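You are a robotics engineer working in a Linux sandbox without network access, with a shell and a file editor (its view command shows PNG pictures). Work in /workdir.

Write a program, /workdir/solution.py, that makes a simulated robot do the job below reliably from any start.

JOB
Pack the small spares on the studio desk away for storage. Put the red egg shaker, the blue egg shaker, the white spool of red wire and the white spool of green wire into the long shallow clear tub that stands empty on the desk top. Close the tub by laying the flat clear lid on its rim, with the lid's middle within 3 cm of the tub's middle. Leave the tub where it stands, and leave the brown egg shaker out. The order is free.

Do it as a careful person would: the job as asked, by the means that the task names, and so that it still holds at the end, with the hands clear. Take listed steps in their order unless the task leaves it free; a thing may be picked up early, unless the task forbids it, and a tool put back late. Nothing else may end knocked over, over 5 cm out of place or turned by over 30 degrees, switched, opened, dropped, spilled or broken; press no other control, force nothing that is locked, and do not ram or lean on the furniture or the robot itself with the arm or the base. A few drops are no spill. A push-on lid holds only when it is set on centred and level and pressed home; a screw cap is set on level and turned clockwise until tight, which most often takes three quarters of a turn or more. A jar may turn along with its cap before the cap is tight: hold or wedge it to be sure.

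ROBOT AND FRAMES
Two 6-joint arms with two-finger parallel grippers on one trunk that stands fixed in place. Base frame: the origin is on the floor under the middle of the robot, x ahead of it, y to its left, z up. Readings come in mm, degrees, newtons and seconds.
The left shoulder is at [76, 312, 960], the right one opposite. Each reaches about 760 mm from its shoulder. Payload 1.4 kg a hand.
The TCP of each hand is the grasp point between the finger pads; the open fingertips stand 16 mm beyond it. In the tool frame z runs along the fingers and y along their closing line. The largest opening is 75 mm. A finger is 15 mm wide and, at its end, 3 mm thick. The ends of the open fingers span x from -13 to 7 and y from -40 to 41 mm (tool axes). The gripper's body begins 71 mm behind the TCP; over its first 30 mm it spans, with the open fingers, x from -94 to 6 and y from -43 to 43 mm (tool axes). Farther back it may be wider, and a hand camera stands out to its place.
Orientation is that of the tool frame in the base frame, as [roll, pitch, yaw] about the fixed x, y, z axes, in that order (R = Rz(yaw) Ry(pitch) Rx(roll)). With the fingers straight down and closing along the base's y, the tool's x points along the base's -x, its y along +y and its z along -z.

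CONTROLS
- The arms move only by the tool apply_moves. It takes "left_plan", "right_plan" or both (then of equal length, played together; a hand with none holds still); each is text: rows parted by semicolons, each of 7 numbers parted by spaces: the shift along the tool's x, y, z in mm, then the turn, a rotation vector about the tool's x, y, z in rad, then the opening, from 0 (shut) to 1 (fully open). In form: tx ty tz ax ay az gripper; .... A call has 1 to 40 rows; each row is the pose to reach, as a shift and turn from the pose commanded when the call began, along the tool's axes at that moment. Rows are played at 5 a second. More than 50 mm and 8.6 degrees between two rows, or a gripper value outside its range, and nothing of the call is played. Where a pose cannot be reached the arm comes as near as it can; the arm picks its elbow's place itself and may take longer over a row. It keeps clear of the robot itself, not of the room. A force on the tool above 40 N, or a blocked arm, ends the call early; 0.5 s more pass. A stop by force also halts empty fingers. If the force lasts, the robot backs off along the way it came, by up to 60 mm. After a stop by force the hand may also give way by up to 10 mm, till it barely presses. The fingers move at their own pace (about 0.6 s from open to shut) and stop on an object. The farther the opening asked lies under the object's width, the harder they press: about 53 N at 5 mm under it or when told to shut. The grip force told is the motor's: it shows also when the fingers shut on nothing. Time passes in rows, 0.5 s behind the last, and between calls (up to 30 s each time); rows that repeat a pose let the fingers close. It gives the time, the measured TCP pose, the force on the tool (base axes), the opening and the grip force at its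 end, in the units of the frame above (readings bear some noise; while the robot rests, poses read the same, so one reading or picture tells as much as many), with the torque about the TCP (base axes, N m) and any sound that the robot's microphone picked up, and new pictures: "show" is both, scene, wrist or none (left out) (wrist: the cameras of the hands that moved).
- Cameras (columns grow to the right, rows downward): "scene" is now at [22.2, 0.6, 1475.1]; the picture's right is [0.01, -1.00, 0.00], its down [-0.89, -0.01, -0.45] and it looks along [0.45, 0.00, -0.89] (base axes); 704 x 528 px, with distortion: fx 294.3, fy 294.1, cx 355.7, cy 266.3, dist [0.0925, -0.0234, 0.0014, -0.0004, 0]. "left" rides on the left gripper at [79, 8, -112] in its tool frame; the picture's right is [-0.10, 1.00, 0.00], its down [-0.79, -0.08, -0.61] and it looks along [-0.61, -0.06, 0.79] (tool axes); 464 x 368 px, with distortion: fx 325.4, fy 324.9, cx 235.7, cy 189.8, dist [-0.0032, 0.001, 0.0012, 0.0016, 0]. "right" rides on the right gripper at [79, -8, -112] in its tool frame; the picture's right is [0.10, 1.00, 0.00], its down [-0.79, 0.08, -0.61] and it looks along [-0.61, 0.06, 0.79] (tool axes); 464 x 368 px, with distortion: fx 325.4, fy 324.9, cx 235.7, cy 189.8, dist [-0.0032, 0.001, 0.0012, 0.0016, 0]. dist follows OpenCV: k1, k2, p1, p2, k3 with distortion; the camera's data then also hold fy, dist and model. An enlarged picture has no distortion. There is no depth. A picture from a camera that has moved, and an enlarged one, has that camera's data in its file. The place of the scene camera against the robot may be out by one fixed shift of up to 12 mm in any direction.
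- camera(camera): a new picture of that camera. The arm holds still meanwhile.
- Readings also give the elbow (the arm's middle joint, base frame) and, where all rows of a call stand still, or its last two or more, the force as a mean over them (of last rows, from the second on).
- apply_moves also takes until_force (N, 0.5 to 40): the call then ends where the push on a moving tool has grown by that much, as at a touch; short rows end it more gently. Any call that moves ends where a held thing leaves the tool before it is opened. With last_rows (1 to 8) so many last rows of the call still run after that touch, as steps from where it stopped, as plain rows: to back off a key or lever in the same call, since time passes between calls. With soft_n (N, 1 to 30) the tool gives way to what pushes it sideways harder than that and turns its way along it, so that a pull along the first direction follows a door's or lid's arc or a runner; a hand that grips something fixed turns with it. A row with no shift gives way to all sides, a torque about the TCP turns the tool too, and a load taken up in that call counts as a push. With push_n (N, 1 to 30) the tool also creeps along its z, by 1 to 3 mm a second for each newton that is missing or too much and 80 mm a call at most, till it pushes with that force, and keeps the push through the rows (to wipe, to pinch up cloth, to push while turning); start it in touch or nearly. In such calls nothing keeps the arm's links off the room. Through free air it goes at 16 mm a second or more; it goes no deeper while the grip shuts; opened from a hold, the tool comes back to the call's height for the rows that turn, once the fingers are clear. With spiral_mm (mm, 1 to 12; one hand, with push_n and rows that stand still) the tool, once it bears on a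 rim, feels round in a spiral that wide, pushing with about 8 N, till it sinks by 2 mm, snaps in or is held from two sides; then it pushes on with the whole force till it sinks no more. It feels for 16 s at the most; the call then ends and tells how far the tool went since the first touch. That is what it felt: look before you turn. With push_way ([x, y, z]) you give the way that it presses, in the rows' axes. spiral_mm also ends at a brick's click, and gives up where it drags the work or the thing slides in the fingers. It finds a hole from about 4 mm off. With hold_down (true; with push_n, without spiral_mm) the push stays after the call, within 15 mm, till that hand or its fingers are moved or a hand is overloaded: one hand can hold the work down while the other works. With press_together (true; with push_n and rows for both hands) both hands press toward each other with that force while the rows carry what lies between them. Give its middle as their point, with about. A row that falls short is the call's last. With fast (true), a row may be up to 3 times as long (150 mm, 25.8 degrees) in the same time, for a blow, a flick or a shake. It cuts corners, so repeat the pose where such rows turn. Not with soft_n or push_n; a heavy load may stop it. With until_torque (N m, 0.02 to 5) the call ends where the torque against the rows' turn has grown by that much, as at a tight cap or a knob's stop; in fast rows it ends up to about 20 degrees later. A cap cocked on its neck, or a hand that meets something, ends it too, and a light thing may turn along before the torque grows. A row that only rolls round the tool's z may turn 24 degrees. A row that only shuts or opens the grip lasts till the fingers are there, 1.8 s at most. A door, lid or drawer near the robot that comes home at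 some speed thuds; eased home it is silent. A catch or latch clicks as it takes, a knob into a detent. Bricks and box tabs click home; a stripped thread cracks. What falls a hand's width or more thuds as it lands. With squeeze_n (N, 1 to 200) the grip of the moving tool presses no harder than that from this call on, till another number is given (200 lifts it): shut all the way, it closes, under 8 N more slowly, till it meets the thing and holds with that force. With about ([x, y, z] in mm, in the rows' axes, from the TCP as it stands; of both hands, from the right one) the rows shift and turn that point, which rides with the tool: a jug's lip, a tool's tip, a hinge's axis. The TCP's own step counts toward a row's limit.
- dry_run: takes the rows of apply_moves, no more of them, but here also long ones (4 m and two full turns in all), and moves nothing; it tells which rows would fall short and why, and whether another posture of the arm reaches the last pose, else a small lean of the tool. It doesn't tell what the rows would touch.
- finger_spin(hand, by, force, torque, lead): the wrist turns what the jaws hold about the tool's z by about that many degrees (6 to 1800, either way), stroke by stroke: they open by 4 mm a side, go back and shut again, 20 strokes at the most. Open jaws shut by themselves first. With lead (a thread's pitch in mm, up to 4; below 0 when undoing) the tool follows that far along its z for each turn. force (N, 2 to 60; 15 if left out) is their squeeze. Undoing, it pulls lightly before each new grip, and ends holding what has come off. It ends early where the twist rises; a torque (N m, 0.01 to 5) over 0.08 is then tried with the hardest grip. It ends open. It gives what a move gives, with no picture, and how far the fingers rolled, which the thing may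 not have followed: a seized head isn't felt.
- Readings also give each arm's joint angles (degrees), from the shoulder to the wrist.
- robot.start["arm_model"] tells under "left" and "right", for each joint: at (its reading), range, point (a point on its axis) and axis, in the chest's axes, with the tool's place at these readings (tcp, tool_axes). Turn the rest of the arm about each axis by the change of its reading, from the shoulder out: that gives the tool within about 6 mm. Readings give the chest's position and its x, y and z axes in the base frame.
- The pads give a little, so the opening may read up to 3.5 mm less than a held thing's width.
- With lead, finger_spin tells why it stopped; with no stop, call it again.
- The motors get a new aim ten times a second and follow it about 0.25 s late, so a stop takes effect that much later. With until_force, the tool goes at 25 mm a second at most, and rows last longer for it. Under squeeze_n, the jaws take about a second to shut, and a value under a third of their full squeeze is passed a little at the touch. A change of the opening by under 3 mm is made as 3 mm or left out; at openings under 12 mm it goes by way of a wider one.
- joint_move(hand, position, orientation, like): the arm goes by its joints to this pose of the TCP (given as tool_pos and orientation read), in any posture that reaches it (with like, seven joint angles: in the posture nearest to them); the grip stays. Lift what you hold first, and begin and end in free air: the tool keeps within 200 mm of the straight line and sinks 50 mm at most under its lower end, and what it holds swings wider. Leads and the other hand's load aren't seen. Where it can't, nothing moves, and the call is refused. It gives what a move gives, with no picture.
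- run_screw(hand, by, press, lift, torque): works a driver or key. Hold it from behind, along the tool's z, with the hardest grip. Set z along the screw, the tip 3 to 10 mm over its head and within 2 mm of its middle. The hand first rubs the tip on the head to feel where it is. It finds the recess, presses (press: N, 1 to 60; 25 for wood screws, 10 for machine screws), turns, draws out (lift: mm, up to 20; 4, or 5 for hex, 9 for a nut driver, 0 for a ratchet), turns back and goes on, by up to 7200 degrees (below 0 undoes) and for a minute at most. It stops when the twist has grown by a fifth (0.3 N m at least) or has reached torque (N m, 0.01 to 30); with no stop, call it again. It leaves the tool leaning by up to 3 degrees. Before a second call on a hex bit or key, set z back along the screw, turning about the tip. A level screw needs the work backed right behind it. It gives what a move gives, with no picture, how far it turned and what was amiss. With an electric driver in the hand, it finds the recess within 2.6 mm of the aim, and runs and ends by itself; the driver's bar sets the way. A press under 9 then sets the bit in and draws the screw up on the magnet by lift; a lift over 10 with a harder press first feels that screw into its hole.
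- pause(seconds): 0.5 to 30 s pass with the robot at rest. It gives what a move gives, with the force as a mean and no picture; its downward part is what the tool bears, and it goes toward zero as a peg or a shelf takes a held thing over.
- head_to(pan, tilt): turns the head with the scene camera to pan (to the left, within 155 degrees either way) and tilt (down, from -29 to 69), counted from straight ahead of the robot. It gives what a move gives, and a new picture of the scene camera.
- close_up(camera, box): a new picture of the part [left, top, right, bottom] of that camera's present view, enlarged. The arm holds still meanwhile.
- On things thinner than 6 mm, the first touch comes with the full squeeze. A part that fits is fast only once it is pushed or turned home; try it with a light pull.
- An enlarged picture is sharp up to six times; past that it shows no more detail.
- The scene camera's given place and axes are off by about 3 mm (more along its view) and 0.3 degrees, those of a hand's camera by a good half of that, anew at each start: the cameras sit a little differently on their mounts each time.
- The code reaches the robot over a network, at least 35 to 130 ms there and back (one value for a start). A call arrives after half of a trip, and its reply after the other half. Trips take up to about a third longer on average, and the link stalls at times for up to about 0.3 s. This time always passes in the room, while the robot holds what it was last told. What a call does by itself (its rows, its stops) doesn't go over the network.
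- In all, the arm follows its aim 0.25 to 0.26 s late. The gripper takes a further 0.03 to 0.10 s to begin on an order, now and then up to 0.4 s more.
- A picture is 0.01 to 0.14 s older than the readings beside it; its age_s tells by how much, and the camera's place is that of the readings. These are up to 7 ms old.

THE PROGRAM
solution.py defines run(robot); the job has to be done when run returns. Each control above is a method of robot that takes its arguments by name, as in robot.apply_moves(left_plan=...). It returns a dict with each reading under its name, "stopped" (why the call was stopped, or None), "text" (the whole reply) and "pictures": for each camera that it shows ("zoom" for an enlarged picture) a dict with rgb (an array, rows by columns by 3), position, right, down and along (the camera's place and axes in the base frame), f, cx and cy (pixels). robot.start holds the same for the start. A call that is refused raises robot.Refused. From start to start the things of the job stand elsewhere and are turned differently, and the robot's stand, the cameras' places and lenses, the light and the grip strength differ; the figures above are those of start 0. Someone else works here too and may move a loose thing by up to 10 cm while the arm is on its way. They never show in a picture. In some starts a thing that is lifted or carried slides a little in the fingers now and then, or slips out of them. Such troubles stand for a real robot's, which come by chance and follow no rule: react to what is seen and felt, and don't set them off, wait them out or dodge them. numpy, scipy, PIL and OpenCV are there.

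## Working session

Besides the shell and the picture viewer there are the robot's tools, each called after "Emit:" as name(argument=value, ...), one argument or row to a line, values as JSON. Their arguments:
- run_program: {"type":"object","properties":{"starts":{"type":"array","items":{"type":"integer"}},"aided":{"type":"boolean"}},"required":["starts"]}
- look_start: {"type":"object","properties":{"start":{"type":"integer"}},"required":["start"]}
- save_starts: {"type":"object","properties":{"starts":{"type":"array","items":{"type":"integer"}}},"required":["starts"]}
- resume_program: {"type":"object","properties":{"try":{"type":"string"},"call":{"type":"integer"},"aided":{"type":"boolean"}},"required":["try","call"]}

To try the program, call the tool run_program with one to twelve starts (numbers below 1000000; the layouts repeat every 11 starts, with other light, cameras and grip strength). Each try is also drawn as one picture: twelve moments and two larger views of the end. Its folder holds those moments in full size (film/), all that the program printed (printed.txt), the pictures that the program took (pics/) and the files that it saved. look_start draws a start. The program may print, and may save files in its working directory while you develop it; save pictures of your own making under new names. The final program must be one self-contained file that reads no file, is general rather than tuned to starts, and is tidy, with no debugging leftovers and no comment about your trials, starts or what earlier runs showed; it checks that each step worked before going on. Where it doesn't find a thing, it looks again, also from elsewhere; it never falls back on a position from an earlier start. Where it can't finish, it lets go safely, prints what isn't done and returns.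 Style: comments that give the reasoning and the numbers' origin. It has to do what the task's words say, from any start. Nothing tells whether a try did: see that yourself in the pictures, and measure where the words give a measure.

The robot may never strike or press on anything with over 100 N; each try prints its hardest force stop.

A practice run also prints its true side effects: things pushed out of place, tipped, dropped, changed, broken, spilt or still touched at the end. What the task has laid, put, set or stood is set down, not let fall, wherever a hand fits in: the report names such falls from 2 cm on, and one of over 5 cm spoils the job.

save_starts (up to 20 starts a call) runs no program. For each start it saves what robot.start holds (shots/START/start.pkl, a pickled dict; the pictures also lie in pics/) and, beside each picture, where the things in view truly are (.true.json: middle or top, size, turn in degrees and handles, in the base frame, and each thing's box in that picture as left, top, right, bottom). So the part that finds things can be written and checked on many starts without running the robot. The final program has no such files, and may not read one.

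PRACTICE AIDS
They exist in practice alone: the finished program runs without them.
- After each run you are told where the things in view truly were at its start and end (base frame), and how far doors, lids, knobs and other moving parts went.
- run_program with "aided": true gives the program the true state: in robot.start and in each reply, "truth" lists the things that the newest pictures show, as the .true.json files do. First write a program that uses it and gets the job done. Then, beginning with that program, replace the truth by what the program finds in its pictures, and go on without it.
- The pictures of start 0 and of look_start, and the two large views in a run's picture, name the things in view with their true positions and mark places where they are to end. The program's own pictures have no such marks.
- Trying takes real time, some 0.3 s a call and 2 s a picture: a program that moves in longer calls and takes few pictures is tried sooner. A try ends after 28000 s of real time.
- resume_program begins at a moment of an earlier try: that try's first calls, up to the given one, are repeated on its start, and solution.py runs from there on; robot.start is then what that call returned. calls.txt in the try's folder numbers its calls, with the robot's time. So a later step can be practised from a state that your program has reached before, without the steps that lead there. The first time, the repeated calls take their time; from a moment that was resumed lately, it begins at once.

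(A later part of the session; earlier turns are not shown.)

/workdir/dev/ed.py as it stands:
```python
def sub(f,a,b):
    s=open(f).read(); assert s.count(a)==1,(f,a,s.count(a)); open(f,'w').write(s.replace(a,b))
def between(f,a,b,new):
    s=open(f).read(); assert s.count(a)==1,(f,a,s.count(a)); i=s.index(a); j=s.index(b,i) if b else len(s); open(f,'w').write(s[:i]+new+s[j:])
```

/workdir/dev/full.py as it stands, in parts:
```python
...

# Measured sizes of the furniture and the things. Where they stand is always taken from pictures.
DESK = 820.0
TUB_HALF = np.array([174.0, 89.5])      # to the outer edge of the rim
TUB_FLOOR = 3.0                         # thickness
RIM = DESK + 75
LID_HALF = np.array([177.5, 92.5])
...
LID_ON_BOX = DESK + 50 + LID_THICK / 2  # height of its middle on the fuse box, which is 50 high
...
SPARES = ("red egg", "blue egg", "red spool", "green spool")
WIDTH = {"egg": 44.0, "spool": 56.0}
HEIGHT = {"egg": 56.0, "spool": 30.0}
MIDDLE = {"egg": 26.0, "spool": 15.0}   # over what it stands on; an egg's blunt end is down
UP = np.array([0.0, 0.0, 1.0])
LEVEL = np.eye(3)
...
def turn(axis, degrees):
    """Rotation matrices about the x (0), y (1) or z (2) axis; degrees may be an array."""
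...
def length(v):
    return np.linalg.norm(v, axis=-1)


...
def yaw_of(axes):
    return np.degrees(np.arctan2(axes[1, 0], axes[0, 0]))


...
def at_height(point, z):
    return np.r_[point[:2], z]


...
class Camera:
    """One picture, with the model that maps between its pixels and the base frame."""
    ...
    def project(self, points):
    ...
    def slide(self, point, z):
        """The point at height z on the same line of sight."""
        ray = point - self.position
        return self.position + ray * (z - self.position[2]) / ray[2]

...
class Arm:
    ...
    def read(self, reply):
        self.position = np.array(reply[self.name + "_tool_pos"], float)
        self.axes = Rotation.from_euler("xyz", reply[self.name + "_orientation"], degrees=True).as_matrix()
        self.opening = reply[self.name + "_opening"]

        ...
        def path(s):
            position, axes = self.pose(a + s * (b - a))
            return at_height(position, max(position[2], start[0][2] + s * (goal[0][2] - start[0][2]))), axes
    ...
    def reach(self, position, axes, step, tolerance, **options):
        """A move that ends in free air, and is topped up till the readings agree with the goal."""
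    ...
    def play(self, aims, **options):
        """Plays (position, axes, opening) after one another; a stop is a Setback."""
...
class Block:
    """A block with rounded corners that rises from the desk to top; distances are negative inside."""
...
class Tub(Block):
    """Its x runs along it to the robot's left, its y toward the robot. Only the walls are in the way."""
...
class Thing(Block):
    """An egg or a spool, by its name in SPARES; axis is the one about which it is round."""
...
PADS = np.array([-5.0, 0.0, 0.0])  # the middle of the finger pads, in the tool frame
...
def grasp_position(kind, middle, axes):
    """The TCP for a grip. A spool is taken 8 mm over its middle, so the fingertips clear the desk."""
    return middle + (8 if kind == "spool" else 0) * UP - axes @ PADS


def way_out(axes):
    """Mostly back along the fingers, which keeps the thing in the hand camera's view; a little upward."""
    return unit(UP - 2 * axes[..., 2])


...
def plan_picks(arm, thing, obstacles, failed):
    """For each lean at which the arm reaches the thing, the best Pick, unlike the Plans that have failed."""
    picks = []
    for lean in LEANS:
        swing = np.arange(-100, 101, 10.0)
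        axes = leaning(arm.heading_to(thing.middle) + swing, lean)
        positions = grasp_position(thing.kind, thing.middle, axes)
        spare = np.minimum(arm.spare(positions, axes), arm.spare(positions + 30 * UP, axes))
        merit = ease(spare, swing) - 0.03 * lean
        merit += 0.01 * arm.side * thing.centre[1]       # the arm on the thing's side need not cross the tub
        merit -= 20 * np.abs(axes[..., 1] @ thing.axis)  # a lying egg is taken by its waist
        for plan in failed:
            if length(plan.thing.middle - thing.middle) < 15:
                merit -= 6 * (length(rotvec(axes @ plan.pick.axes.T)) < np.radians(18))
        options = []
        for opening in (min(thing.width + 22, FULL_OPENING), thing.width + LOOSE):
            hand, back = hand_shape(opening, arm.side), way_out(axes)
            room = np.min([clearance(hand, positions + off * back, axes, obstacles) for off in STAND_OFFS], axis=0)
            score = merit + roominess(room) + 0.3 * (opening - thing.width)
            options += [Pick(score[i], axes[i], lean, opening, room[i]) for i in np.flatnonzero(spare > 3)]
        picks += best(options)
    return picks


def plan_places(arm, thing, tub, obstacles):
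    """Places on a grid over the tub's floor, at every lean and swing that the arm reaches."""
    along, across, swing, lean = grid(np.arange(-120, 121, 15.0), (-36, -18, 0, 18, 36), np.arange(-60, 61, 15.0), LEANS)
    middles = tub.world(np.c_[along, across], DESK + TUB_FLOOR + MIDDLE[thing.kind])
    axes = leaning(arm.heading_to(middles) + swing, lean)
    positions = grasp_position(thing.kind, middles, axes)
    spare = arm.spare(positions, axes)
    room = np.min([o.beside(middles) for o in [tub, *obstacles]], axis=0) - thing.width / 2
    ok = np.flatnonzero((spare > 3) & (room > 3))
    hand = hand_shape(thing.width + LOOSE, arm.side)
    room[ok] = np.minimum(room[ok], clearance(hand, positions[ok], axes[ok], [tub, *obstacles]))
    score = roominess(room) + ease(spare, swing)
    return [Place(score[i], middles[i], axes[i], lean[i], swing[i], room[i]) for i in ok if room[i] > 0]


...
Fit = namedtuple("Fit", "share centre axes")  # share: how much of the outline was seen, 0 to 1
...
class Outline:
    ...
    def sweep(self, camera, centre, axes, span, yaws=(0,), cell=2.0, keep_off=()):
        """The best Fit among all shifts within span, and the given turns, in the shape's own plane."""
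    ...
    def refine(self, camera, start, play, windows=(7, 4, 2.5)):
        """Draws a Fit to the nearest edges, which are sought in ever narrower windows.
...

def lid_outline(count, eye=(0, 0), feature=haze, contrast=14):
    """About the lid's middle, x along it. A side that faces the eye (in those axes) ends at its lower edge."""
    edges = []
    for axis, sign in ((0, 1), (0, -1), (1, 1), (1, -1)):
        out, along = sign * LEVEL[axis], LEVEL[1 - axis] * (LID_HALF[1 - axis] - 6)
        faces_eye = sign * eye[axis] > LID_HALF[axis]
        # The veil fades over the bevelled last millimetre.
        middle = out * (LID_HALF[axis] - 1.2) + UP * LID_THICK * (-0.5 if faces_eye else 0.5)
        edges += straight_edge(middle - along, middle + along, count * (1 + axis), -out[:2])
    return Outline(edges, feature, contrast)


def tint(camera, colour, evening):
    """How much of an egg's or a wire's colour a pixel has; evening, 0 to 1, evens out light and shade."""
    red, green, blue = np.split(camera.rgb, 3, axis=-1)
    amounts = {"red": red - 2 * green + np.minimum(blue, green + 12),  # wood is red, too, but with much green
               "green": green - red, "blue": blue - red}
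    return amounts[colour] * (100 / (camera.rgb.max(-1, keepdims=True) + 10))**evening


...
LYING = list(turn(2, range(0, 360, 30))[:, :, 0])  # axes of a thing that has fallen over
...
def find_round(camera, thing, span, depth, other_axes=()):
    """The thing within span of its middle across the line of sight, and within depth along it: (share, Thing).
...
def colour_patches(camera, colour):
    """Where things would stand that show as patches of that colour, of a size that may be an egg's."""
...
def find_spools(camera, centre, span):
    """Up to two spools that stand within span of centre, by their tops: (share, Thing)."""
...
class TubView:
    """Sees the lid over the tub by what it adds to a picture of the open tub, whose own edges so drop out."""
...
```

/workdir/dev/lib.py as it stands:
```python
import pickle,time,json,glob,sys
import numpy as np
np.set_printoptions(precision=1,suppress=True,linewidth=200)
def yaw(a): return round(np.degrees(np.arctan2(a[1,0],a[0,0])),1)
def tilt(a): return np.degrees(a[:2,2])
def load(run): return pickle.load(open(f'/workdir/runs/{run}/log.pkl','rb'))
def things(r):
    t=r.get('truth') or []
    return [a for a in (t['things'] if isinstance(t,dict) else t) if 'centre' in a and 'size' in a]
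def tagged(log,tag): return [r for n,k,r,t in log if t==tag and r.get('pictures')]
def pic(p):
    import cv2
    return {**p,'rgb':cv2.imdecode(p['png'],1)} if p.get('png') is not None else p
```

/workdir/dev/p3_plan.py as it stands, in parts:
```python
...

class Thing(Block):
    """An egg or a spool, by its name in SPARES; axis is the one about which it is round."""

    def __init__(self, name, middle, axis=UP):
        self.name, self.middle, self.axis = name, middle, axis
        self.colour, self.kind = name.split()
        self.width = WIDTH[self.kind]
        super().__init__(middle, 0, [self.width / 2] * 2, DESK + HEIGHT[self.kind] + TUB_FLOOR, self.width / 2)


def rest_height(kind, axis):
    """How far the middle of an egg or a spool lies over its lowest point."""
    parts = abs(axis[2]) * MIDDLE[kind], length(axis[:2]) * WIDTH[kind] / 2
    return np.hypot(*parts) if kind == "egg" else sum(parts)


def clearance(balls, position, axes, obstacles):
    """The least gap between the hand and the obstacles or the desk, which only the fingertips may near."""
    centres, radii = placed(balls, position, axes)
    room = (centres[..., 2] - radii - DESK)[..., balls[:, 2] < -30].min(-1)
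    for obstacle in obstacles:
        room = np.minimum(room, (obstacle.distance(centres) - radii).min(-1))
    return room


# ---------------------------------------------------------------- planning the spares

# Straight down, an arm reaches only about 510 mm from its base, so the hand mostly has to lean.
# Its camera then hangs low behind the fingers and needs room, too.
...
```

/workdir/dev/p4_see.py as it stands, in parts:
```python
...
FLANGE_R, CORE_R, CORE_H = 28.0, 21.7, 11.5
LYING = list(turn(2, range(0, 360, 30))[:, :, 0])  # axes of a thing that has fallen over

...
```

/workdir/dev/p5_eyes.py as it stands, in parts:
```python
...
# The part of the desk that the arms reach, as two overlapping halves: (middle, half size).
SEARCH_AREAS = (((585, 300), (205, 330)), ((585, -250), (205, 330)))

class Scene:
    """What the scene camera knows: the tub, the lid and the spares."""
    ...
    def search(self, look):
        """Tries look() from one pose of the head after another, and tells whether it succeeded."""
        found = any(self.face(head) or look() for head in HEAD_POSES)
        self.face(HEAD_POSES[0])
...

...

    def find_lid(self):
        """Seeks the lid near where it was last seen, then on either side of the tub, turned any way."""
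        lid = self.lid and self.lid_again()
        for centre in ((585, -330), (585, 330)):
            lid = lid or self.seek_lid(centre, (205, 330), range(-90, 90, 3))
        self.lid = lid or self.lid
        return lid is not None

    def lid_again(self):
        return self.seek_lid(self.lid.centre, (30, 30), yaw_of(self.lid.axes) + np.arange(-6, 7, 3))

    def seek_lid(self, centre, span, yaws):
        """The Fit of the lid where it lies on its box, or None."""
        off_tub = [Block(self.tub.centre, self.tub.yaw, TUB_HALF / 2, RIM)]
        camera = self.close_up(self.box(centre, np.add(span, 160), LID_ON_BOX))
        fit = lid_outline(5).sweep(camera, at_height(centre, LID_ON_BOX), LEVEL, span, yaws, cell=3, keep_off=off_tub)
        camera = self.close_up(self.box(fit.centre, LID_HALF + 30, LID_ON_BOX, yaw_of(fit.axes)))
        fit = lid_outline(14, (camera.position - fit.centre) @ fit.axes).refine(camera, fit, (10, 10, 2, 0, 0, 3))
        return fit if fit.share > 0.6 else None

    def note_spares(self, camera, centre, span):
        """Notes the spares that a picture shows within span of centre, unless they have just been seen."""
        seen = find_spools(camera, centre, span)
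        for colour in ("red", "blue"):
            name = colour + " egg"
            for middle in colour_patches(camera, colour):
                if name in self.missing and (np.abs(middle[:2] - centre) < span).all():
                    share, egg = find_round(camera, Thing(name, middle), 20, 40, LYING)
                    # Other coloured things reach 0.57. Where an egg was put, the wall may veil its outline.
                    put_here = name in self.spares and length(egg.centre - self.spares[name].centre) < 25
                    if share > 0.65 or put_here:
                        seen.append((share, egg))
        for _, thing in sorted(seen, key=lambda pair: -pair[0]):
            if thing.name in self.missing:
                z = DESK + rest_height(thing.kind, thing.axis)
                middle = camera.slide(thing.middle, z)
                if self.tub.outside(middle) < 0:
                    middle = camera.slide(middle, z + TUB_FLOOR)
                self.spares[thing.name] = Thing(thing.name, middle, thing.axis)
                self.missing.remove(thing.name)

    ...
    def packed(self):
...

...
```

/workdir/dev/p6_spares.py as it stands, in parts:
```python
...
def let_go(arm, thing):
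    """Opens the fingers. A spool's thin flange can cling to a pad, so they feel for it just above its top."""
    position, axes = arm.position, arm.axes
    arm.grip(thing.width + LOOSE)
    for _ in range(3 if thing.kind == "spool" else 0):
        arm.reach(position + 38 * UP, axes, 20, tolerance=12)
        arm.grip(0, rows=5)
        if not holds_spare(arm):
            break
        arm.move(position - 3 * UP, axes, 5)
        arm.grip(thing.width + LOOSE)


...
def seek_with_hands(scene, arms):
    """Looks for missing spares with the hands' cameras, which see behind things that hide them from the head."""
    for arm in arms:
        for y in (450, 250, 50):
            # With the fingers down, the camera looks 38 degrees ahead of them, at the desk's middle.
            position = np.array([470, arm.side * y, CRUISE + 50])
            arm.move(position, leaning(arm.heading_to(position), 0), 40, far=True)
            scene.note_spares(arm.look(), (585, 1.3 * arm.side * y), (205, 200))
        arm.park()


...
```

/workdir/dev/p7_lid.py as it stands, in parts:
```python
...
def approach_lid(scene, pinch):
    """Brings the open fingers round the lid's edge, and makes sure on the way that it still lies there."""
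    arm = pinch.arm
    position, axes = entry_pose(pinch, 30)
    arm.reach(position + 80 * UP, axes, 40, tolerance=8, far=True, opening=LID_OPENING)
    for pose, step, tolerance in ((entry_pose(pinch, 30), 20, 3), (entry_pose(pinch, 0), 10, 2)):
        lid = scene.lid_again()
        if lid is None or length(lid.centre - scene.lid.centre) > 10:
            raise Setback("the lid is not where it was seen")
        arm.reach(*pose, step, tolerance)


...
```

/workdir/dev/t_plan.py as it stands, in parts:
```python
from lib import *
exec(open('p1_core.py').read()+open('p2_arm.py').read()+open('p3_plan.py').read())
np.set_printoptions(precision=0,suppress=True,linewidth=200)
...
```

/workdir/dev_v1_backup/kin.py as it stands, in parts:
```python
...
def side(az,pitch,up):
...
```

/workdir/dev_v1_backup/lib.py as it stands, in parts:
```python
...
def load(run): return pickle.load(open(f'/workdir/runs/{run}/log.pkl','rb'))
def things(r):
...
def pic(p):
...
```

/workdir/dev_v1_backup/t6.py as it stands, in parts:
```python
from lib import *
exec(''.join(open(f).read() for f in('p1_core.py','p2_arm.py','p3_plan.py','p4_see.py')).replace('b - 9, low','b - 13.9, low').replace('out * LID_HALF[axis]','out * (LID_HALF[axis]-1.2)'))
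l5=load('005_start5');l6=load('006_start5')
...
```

```bash
cd /workdir/dev; python3 - <<'EOF'
from ed import *
sub('p4_see.py','''def lid_outline(count, eye=(0, 0), feature=haze, contrast=14):
    """About the lid's middle, x along it. A side that faces the eye (in those axes) ends at its lower edge."""''','''def lid_outline(counts, eye=(0, 0), feature=haze, contrast=14):
    """About the lid's middle, x along it, with counts points on each (short, long) side.

    A side that faces the eye, which is given in the same axes, ends at its lower edge.
    """''')
sub('p4_see.py','count * (1 + axis), -out[:2])','counts[axis], -out[:2])')
between('p5_eyes.py','    def find_lid(self):','    def note_spares(','''    def find_lid(self):
        """Seeks the lid where it was last seen, then on either side of the tub, turned any way."""
        lid = self.lid and self.lid_again(15, 0.6)
        off_tub = [Block(self.tub.centre, self.tub.yaw, TUB_HALF / 2, RIM)]
        for centre in ((585, -330), (585, 330)):
            if lid is None:
                camera = self.close_up(self.box(centre, (365, 490), LID_ON_BOX))
                rough = lid_outline((5, 10)).sweep(camera, at_height(centre, LID_ON_BOX), LEVEL, (205, 330),
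                                                   range(-90, 90, 3), cell=3, keep_off=off_tub)
                lid = self.lid_near(rough, 0.6)
        self.lid = lid or self.lid
        return lid is not None

    def lid_again(self, leeway, least):
        lid = self.lid_near(self.lid, least)
        return lid if lid and length(lid.centre - self.lid.centre) < leeway else None

    def lid_near(self, rough, least):
        """The Fit of the lid on its box, near a rough one, if that share of its outline shows, or None."""
        camera = self.close_up(self.box(rough.centre, LID_HALF + 50, LID_ON_BOX, yaw_of(rough.axes)))
        eye = (camera.position - rough.centre) @ rough.axes
        # The long sides fit anywhere along them, so the faint short ones get more points and a fine search.
        fit = lid_outline((20, 10), eye, contrast=8).sweep(camera, rough.centre, rough.axes, (60, 15), range(-3, 4), 1)
        fit = lid_outline((14, 28), eye).refine(camera, fit, (10, 10, 2, 0, 0, 3))
        return fit if fit.share > least else None

''')
sub('p7_lid.py','lid_outline(14, (camera','lid_outline((14, 28), (camera')
sub('p7_lid.py','''        lid = scene.lid_again()
        if lid is None or length(lid.centre - scene.lid.centre) > 10:
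''','''        if scene.lid_again(10, 0.45) is None:  # the hand hides a fifth of the outline
''')
EOF
sh build.sh; cat > t19.py <<'EOF'
from lib import *
from full import *
S=pickle.load(open('lids.pkl','rb'))
class Sc(Scene):
    def box(s,*a): return 0
    def close_up(s,b): return s.cam
R=[];t=time.time()
for run,a,app,first,p1,p2,shift,true in S:
    s=Sc(None);s.cam=Camera(pic(p2),shift);o=[]
    for off in ((0,0),(30,5),(-30,-5),(0,40),(0,-60),(50,50)):
        f=s.lid_near(Fit(0,at_height(true+off,LID_ON_BOX),turn(2,1.)),-1);o.append((f.share,length(f.centre[:2]-true),length(f.centre[:2]-true-off)))
    R.append(o)
R=np.array(R);print((time.time()-t)/R[...,0].size)
print('share min',R[:,:3,0].min(0)*100,'err max',R[:,:3,1].max(0),'false share max',R[:,3:,0].max(0)*100, 'accepted',((R[:,3:,0]>.45)&(R[:,3:,2]<10)).sum())
EOF
python3 t19.py; python3 an.py 017_start62 186 225 | grep -v close_up | cut -c1-330;  python3 mont.py /workdir/pics/a.png 017_start62:191,198,202
```

```text
0.06216851075490316
share min [63.1 63.1 63.1] err max [5.6 5.7 5.7] false share max [32.1 31.  32.1] accepted 0
186 c158 pack/withdraw/park t277 l [ 154.   558.1 1028.6] F [2.8 2.5 2. ] o 75.0 
187 c159 pack/withdraw/park joint_move spo[529 36 839]y178t0 sha[661 341 841]y-24t97 sha[ 527 -132 852]y-169t0 spo[524 -82 839]y115t0 lid[ 510 -420 873]y-90t0 tub[530  0 857]y0t0
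193    survey tub [533.5  -0.9] 90.1 lid 0.86 [ 515.2 -421.2  871.9] [('red spool', array([533.8,  34.9])), ('red egg', array([ 531.3, -132.9])), ('green spool', array([528.3, -83.4]))] shift [ 2.4 -6.1 -0.4]
196    survey tub [533.5  -0.9] 90.1 lid 0.86 [ 515.2 -421.2  871.9] [('red spool', array([533.8,  34.9])), ('red egg', array([ 531.5, -132.8])), ('green spool', array([528.4, -83.4]))] shift [ 2.4 -6.1 -0.4]
197 c167 search/<genexpr>/face head_to spo[529 36 839]y178t0 sha[661 341 841]y-24t97 sha[ 527 -132 852]y-169t0 spo[524 -82 839]y115t0 lid[ 510 -420 873]y-90t0 tub[530  0 857]y0t0
200    survey tub [533.5  -0.9] 90.1 lid 0.86 [ 515.2 -421.2  871.9] [('red spool', array([530.7,  33.1])), ('red egg', array([ 528.5, -134.3])), ('green spool', array([525.3, -84.7]))] shift [ 2.4 -6.1 -0.4]
201 c170 search/<genexpr>/face head_to spo[529 36 839]y178t0 sha[661 341 841]y-24t97 sha[ 527 -132 852]y-169t0 spo[524 -82 839]y115t0 lid[ 510 -420 873]y-90t0 tub[530  0 857]y0t0
204    survey tub [533.5  -0.9] 90.1 lid 0.86 [ 515.2 -421.2  871.9] [('red spool', array([535.2,  35.4])), ('red egg', array([ 532.7, -132.6])), ('green spool', array([529.6, -83.1])), ('blue egg', array([663.9, 339.7]))] shift [ 2.4 -6.1 -0.4]
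205 c173 search/face head_to spo[529 36 839]y178t0 sha[661 341 841]y-24t97 sha[ 527 -132 852]y-169t0 spo[524 -82 839]y115t0 lid[ 510 -420 873]y-90t0 tub[530  0 857]y0t0
206    plan blue egg left 40.0 39 25.0 18 [533.4 104.1 849. ]
207 c174 pack/approach/reach t302 l [636.4 313.5 973. ] F [-1.7  0.6  0.3] o 66.0 
208 c175 pack/approach/reach t305 l [635.3 313.1 902.3] F [-0.3 -0.4  0.9] o 66.0 
209 c176 pack/approach/sight/look camera spo[529 36 839]y178t0 sha[661 341 841]y-24t97 sha[ 527 -132 852]y-169t0 spo[524 -82 839]y115t0 lid[ 510 -420 873]y-90t0 tub[530  0 857]y0t0
210    sight (array([668.8, 339.4, 844.8]), array([0.5, 0.9, 0. ]))
211 c177 pack/approach/reach t306 l [657.5 326.1 875.6] F [ 4.7 -1.2  0.9] o 66.0 
212 c178 pack/approach/sight/look camera spo[529 36 839]y178t0 sha[661 341 841]y-24t97 sha[ 527 -132 852]y-169t0 spo[524 -82 839]y115t0 lid[ 510 -420 873]y-90t0 tub[530  0 857]y0t0
213    sight (array([665.2, 337.6, 848.4]), array([0.5, 0.9, 0. ]))
214 c179 pack/approach/reach t308 l [663.6 330.7 860.2] F [-15.4  -0.2   3. ] o 66.0 
215 c180 pack/approach/reach t310 l [674.3 334.3 854. ] F [-8.7 -1.1  4.6] o 66.0 
216 c181 pack/approach/reach t311 l [662.2 339.5 841.6] F [10.1 -0.6  1.9] o 66.0 
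217 c182 pack/approach/sight/look camera spo[529 36 839]y178t0 sha[664 340 841]y-24t97 sha[ 527 -132 852]y-169t0 spo[524 -82 839]y115t0 lid[ 510 -420 873]y-90t0 tub[530  0 857]y0t0
218    sight (array([667.4, 338.3, 846. ]), array([0.5, 0.9, 0. ]))
219 c183 pack/approach/reach t312 l [662.7 336.  840.9] F [-2.   1.2  3.7] o 66.0 
220 c184 pack/approach/reach t313 l [663.  336.4 841.6] F [-1.6  0.8  2.2] o 66.0 
221 c185 pack/approach/reach t314 l [663.1 337.8 840.9] F [-10.4  -0.6   2. ] o 66.0 
222 c186 pack/grip t317 l [665.4 336.1 840.5] F [ 6.9 -0.9  3.9] o 44.4 
223 c187 pack/carry_into_tub/rise/reach t319 l [658.4 335.4 870.2] F [-7.2  0.2 -1.2] o 43.2 
224 c188 pack/carry_into_tub/rise/reach t321 l [668.9 335.8 879.7] F [ 8.2 -0.2  0.5] o 43.2 
225 c189 pack/carry_into_tub/rise/reach t323 l [668.  336.2 966.4] F [-7.8  1.1 -3.9] o 43.2 
```

View /workdir/pics/a.png

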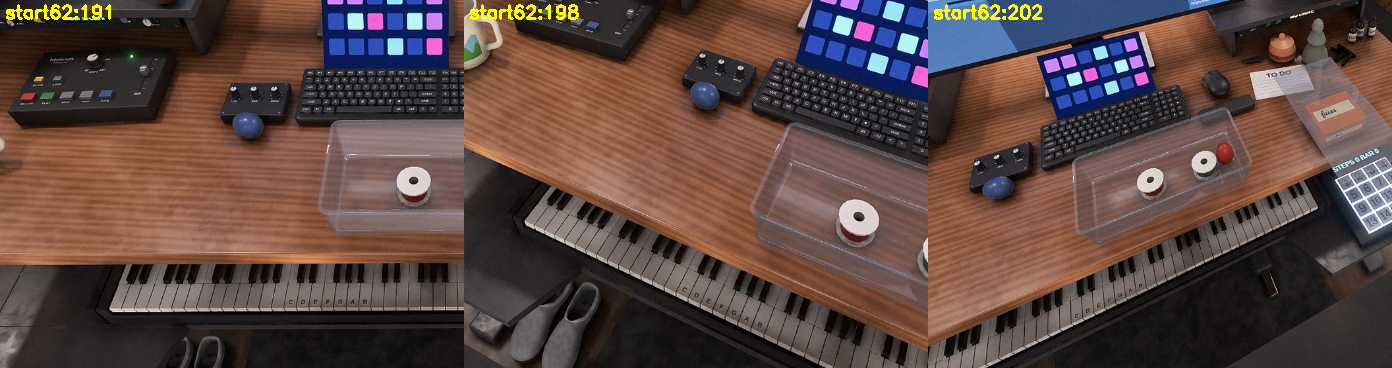

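```bash
cd /workdir/dev; cat > t20.py <<'EOF'
from lib import *
from full import *
log=load('017_start62');ims=[]
for i in (191,198,202):
    cam=Camera(pic(log[i][2]['pictures']['zoom']))
    for m in colour_patches(cam,'blue'):
        s,e=find_round(cam,Thing('blue egg',m),20,40,LYING)
        if length(m[:2]-[661,341])<60: print(i,m,round(s,2),e.middle,e.axis)
    u,v=cam.project([661,341,841]).astype(int)
    for im in (cam.rgb,np.repeat(tint(cam,'blue',1)*3,3,2),np.repeat(tint(cam,'blue',.5)*3,3,2)):
        ims.append(cv2.resize(np.clip(im[v-50:v+50,u-50:u+50,::-1],0,255).astype(np.uint8),(300,300)))
cv2.imwrite('/workdir/pics/a.png',np.vstack([np.hstack(ims[i:i+3]) for i in (0,3,6)]))
EOF
python3 t20.py
```

```text
191 [658.4 342.8 846. ] 0.71 [651.8 340.3 852.5] [0.5 0.9 0. ]
198 [653.8 342.  846. ] 0.57 [692.  360.6 803.1] [0. 0. 1.]
202 [657.8 344.4 846. ] 0.81 [671.4 351.9 831.8] [0.5 0.9 0. ]
```

View /workdir/pics/a.png

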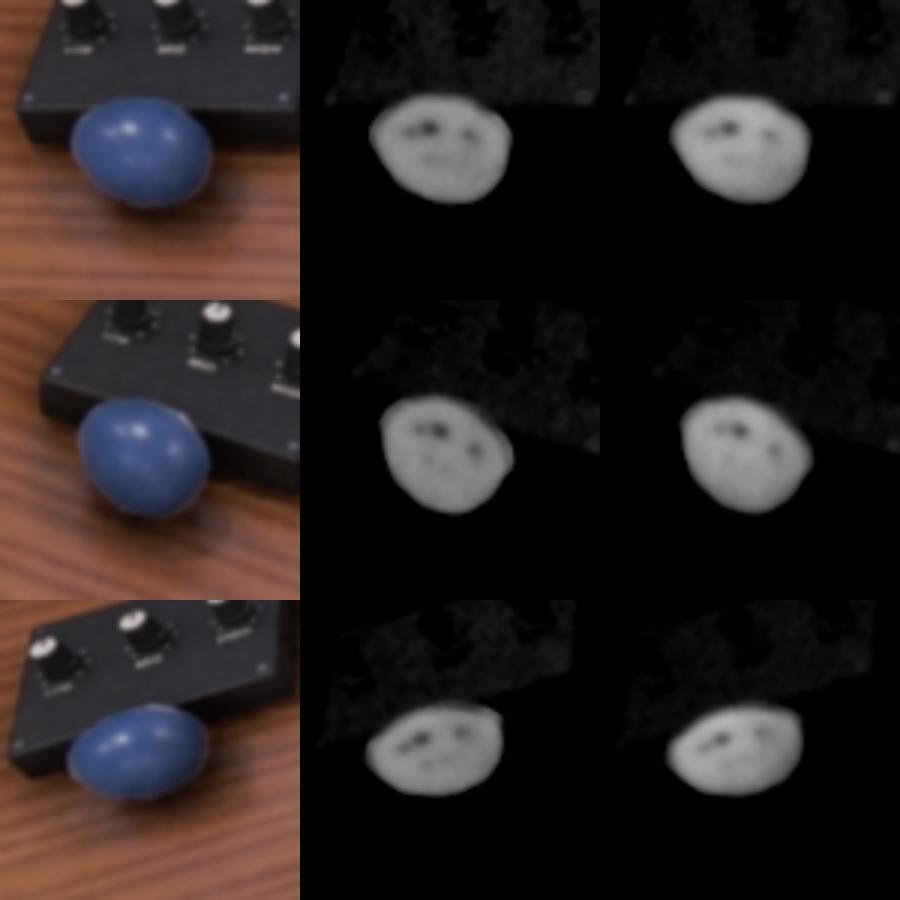

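```bash
cd /workdir/dev; python3 - <<'EOF'
from ed import *
sub('p4_see.py','LYING = list(turn(2, range(0, 360, 30))[:, :, 0])','LYING = list(turn(2, range(0, 360, 15))[:, :, 0])')
between('p3_plan.py','class Thing(Block):','def clearance(','''def rest_height(kind, axis):
    """How far the middle of an egg or a spool lies over its lowest point."""
    parts = abs(axis[2]) * MIDDLE[kind], length(axis[:2]) * WIDTH[kind] / 2
    return np.hypot(*parts) if kind == "egg" else sum(parts)


class Thing(Block):
    """An egg or a spool, by its name in SPARES; axis is the one about which it is round."""

    def __init__(self, name, middle, axis=UP):
        self.name, self.middle, self.axis = name, middle, axis
        self.colour, self.kind = name.split()
        self.width, self.rest = WIDTH[self.kind], rest_height(self.kind, axis)
        radius = self.width / 2 + 5 * length(axis[:2])  # lying, either kind takes up about 5 mm more
        super().__init__(middle, 0, (radius, radius), DESK + TUB_FLOOR + max(HEIGHT[self.kind], 2 * self.rest), radius)


''') if 'def clearance(' in open('p3_plan.py').read() and 'class Thing(Block)' in open('p3_plan.py').read() else print('other file')
EOF
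grep -n "class Thing\|def rest_height\|def grasp_position" p?_*.py; grep -n "grasp_position\|rest_height" p?_*.py
```

```text
p3_plan.py:43:def rest_height(kind, axis):
p3_plan.py:49:class Thing(Block):
p3_plan.py:82:def grasp_position(kind, middle, axes):
p3_plan.py:43:def rest_height(kind, axis):
p3_plan.py:55:        self.width, self.rest = WIDTH[self.kind], rest_height(self.kind, axis)
p3_plan.py:82:def grasp_position(kind, middle, axes):
p3_plan.py:108:        positions = grasp_position(thing.kind, thing.middle, axes)
p3_plan.py:131:    positions = grasp_position(thing.kind, middles, axes)
p3_plan.py:166:                                grasp_position(second.kind, place.middle, place.axes), place.axes)
p5_eyes.py:120:                z = DESK + rest_height(thing.kind, thing.axis)
p6_spares.py:35:        return grasp_position(thing.kind, thing.middle, pick.axes) + off * way_out(pick.axes)
p6_spares.py:77:    position = grasp_position(thing.kind, place.middle, place.axes)
p6_spares.py:92:    z = DESK + TUB_FLOOR + rest_height(thing.kind, place.axes @ axis) - (place.axes @ held)[2] + height_error
```

```bash
cd /workdir/dev; python3 - <<'EOF'
from ed import *
import re
between('p3_plan.py','def grasp_position(','def way_out(','''def grasp_position(thing, middle, axes):
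    """The TCP for a grip by the middle, but at least 23 mm up, so that the fingertips clear the desk."""
    return middle + max(23 - thing.rest, 0) * UP - axes @ PADS


''')
for f in('p3_plan.py','p6_spares.py'):
    s=open(f).read();s=s.replace('grasp_position(thing.kind,','grasp_position(thing,').replace('grasp_position(second.kind,','grasp_position(second,');open(f,'w').write(s)
sub('p3_plan.py','DESK + TUB_FLOOR + MIDDLE[thing.kind])','DESK + TUB_FLOOR + thing.rest)')
sub('p3_plan.py','# a lying egg is taken by its waist','# a lying thing is taken by its waist')
sub('p5_eyes.py','DESK + rest_height(thing.kind, thing.axis)','DESK + thing.rest')
between('p5_eyes.py','        seen = find_spools(','        for _, thing in sorted(seen','''        seen = find_spools(camera, centre, span)
        for name in sorted(self.missing - {thing.name for _, thing in seen}):
            for middle in colour_patches(camera, name.split()[0]):
                if (np.abs(middle[:2] - centre) < span).all():
                    share, thing = find_round(camera, Thing(name, middle), 20, 40, LYING)
                    # Other coloured things reach 0.57. Where a thing was put, the wall may veil its outline.
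                    put_here = name in self.spares and length(thing.centre - self.spares[name].centre) < 25
                    if share > 0.65 or put_here:
                        seen.append((share, thing))
''')
sub('p6_spares.py','arm.reach(position + 38 * UP,','arm.reach(position + (2 * thing.rest + 8) * UP,')
EOF
sh build.sh; cat > t20.py <<'EOF'
from lib import *
import os
from full import *
from multiprocessing import Pool
def job(run):
    log=load(run);out=[]
    sv=[(i,k['v']) for i,(n,k,r,t) in enumerate(log) if n=='note' and k['what']=='survey']
    for i,v in sv[:1]+sv[2:-1:2]+sv[-1:]:
        for j,(c,sp) in zip((i-2,i-1),SEARCH_AREAS):
            cam=Camera(pic(log[j][2]['pictures']['zoom']),v[3]);T=things(log[j][2])
            for name in SPARES:
                col,kind=name.split();t0=time.process_time()
                for m in colour_patches(cam,col):
                    if not (np.abs(m[:2]-c)<sp).all():continue
                    s,e=find_round(cam,Thing(name,m),20,40,LYING)
                    near=[t for t in T if ('egg' if kind=='egg' else 'spool') in t['name'] and length(np.array(t['centre'])[:2]-cam.slide(e.middle,845)[:2])<25]
                    out.append((name,bool(near),near[0]['tilt'] if near else -1,s,run[-2:],j,m[:2].round(),time.process_time()-t0,e.axis[2]));t0=time.process_time()
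    return out
runs=[d.split('/')[-1] for d in sorted(glob.glob('/workdir/runs/01[67]*')) if os.path.exists(d+'/log.pkl')]
R=sum(Pool(2).map(job,runs),[]);pickle.dump(R,open('/tmp/r20.pkl','wb'))
for name in SPARES:
    for real in(0,1):
        r=sorted([x for x in R if x[0]==name and x[1]==real],key=lambda x:x[3])
        if r:print(name,real,len(r),'time',round(np.mean([x[7] for x in r]),2),[(round(x[3],2),x[4],x[5],x[2],x[6].tolist()) for x in (r[:4] if real else r[-4:])])
print('lying',[(round(x[3],2),x[8]) for x in R if x[2]>40]);print('upright taken as lying',[(x[0],round(x[3],2)) for x in R if 0<=x[2]<10 and x[8]<.5])
EOF
time OMP_NUM_THREADS=1 timeout 570 python3 t20.py
```

```text
red egg 0 458 time 0.64 [(np.float64(0.57), '64', 12, -1, [515.0, 328.0]), (np.float64(0.65), '66', 89, -1, [785.0, -355.0]), (np.float64(0.68), '50', 188, -1, [790.0, -366.0]), (np.float64(0.7), '66', 149, -1, [788.0, -360.0])]
red egg 1 122 time 0.09 [(np.float64(0.22), '65', 162, 0, [525.0, -134.0]), (np.float64(0.47), '56', 161, 0, [549.0, -23.0]), (np.float64(0.5), '54', 13, 0, [462.0, -284.0]), (np.float64(0.55), '65', 162, 0, [533.0, -21.0])]
blue egg 0 45 time 0.74 [(np.float64(0.5), '64', 68, -1, [381.0, -373.0]), (np.float64(0.5), '64', 146, -1, [384.0, -334.0]), (np.float64(0.5), '64', 182, -1, [384.0, -334.0]), (np.float64(0.56), '64', 68, -1, [382.0, -339.0])]
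blue egg 1 92 time 0.12 [(np.float64(0.7), '64', 181, 97, [619.0, 170.0]), (np.float64(0.78), '49', 141, 0, [674.0, 344.0]), (np.float64(0.81), '49', 12, 0, [670.0, 346.0]), (np.float64(0.81), '62', 202, 97, [660.0, 338.0])]
red spool 0 542 time 0.97 [(np.float64(0.41), '57', 86, -1, [783.0, -364.0]), (np.float64(0.42), '57', 13, -1, [779.0, -373.0]), (np.float64(0.44), '56', 89, -1, [564.0, 197.0]), (np.float64(0.45), '65', 85, -1, [474.0, -130.0])]
red spool 1 38 time 0.18 [(np.float64(0.15), '61', 163, 0, [560.0, -79.0]), (np.float64(0.37), '56', 176, 0, [599.0, 80.0]), (np.float64(0.39), '54', 13, 0, [591.0, -163.0]), (np.float64(0.39), '54', 86, 0, [598.0, -164.0])]
green spool 0 3 time 1.06 [(np.float64(0.29), '64', 146, -1, [416.0, -327.0]), (np.float64(0.35), '64', 68, -1, [413.0, -331.0]), (np.float64(0.42), '64', 182, -1, [416.0, -327.0])]
lying [(np.float64(0.95), np.float64(0.0)), (np.float64(0.84), np.float64(0.0)), (np.float64(0.95), np.float64(0.0)), (np.float64(0.82), np.float64(0.0)), (np.float64(0.81), np.float64(0.0)), (np.float64(0.92), np.float64(0.0)), (np.float64(0.7), np.float64(1.0))]
upright taken as lying [('red egg', np.float64(0.5)), ('red spool', np.float64(0.39)), ('red spool', np.float64(0.39)), ('red spool', np.float64(0.37)), ('red egg', np.float64(0.58)), ('red egg', np.float64(0.22)), ('red egg', np.float64(0.55)), ('red egg', np.float64(0.55))]
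real	7m38.491s
user	14m50.754s
sys	0m0.627s
```

```bash
cd /workdir/dev; python3 - <<'EOF'
import pickle,numpy as np
R=pickle.load(open('/tmp/r20.pkl','rb'))
for name in('red egg','blue egg'):
    B={}
    for x in R:
        if x[0]==name and x[1]:
            k=(x[4],x[5]); 
            if k not in B or x[3]>B[k][3]:B[k]=x
    print(name,[(round(float(x[3]),2),x[4],x[5],x[6].tolist()) for x in sorted(B.values(),key=lambda x:x[3])[:8]])
    print(' false',[(round(float(x[3]),2),x[4],x[5],x[6].tolist()) for x in sorted([x for x in R if x[0]==name and not x[1] and x[6][0]<760],key=lambda x:-x[3])[:8]])
EOF
```

```text
red egg [(0.47, '56', 161, [549.0, -23.0]), (0.78, '44', 142, [507.0, -42.0]), (0.78, '44', 181, [507.0, -42.0]), (0.81, '44', 67, [505.0, -43.0]), (0.83, '47', 171, [565.0, -106.0]), (0.83, '55', 176, [500.0, -43.0]), (0.83, '62', 165, [535.0, -134.0]), (0.86, '55', 138, [499.0, -42.0])]
 false [(0.57, '52', 12, [502.0, 337.0]), (0.57, '64', 12, [515.0, 328.0]), (0.53, '56', 177, [548.0, 47.0]), (0.5, '58', 189, [384.0, -271.0]), (0.49, '56', 177, [430.0, -554.0]), (0.49, '65', 12, [691.0, 464.0]), (0.47, '57', 13, [470.0, -284.0]), (0.46, '55', 12, [434.0, 357.0])]
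blue egg [(0.7, '64', 181, [619.0, 170.0]), (0.78, '49', 141, [674.0, 344.0]), (0.81, '49', 12, [670.0, 346.0]), (0.81, '62', 202, [660.0, 338.0]), (0.82, '62', 194, [661.0, 337.0]), (0.83, '48', 207, [555.0, 122.0]), (0.84, '49', 82, [672.0, 343.0]), (0.84, '60', 88, [669.0, 341.0])]
 false [(0.56, '64', 68, [382.0, -339.0]), (0.5, '64', 68, [381.0, -373.0]), (0.5, '64', 146, [384.0, -334.0]), (0.5, '64', 182, [384.0, -334.0]), (0.49, '64', 68, [381.0, -406.0]), (0.47, '64', 182, [383.0, -401.0]), (0.47, '51', 175, [735.0, 624.0]), (0.47, '62', 89, [735.0, 623.0])]
```

```bash
cd /workdir/dev; python3 - <<'EOF'
from ed import *
sub('p5_eyes.py','SEARCH_AREAS = (((585, 300), (205, 330)), ((585, -250), (205, 330)))','SEARCH_AREAS = (((570, 300), (190, 330)), ((570, -250), (190, 330)))')
sub('p5_eyes.py','seen.append((share, thing))','seen.append((share + put_here, thing))')
sub('p6_spares.py','(585, 1.3 * arm.side * y), (205, 200))','(570, 1.3 * arm.side * y), (190, 200))')
EOF
sh build.sh; cp ../solution.py /tmp/keep.py
cat > x4.py <<'EOF'


# ---- experiment: forced rare paths
_mode = {}
_real_run = run
def run(robot):
    import sys
    g = globals()
    y = robot.start["left_tool_pos"][1]
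    # 1: the head never sees the blue egg and the green spool until the hands have looked
    note, seek = Scene.note_spares, seek_with_hands
    state = {"hands": False, "done": False, "n": 0, "lid": 0}
    def note2(s, camera, centre, span):
        hide = set() if state["hands"] else {"blue egg", "green spool"} - {t.name for t in s.packed()}
        hide &= s.missing
        s.missing -= hide
        note(s, camera, centre, span)
        s.missing |= hide
    Scene.note_spares = note2
    def seek2(scene, arms):
        state["hands"] = True
        seek(scene, arms)
        print("hands saw", {n: t.middle.round() for n, t in scene.spares.items()}, "missing", scene.missing)
        state["hands"] = False
    g["seek_with_hands"] = seek2
    # 2: the first carry is told that the tub has moved
    ta = Scene.tub_again
    def ta2(s, least):
        t = ta(s, least)
        if least < 0.5 and not state["n"]:
            state["n"] = 1
            return Tub(s.tub.centre + 20, s.tub.yaw)
        return t
    Scene.tub_again = ta2
    # 3: the lid is not seen over the tub the first time
    fd = TubView.find
    def fd2(s, centre, axes, play):
        if play[2] and not state["lid"]:
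            state["lid"] = 1
            return None
        return fd(s, centre, axes, play)
    TubView.find = fd2
    _real_run(robot)
EOF
cat full.py x4.py rec.py > ../solution.py
```

```text
(no output)
```

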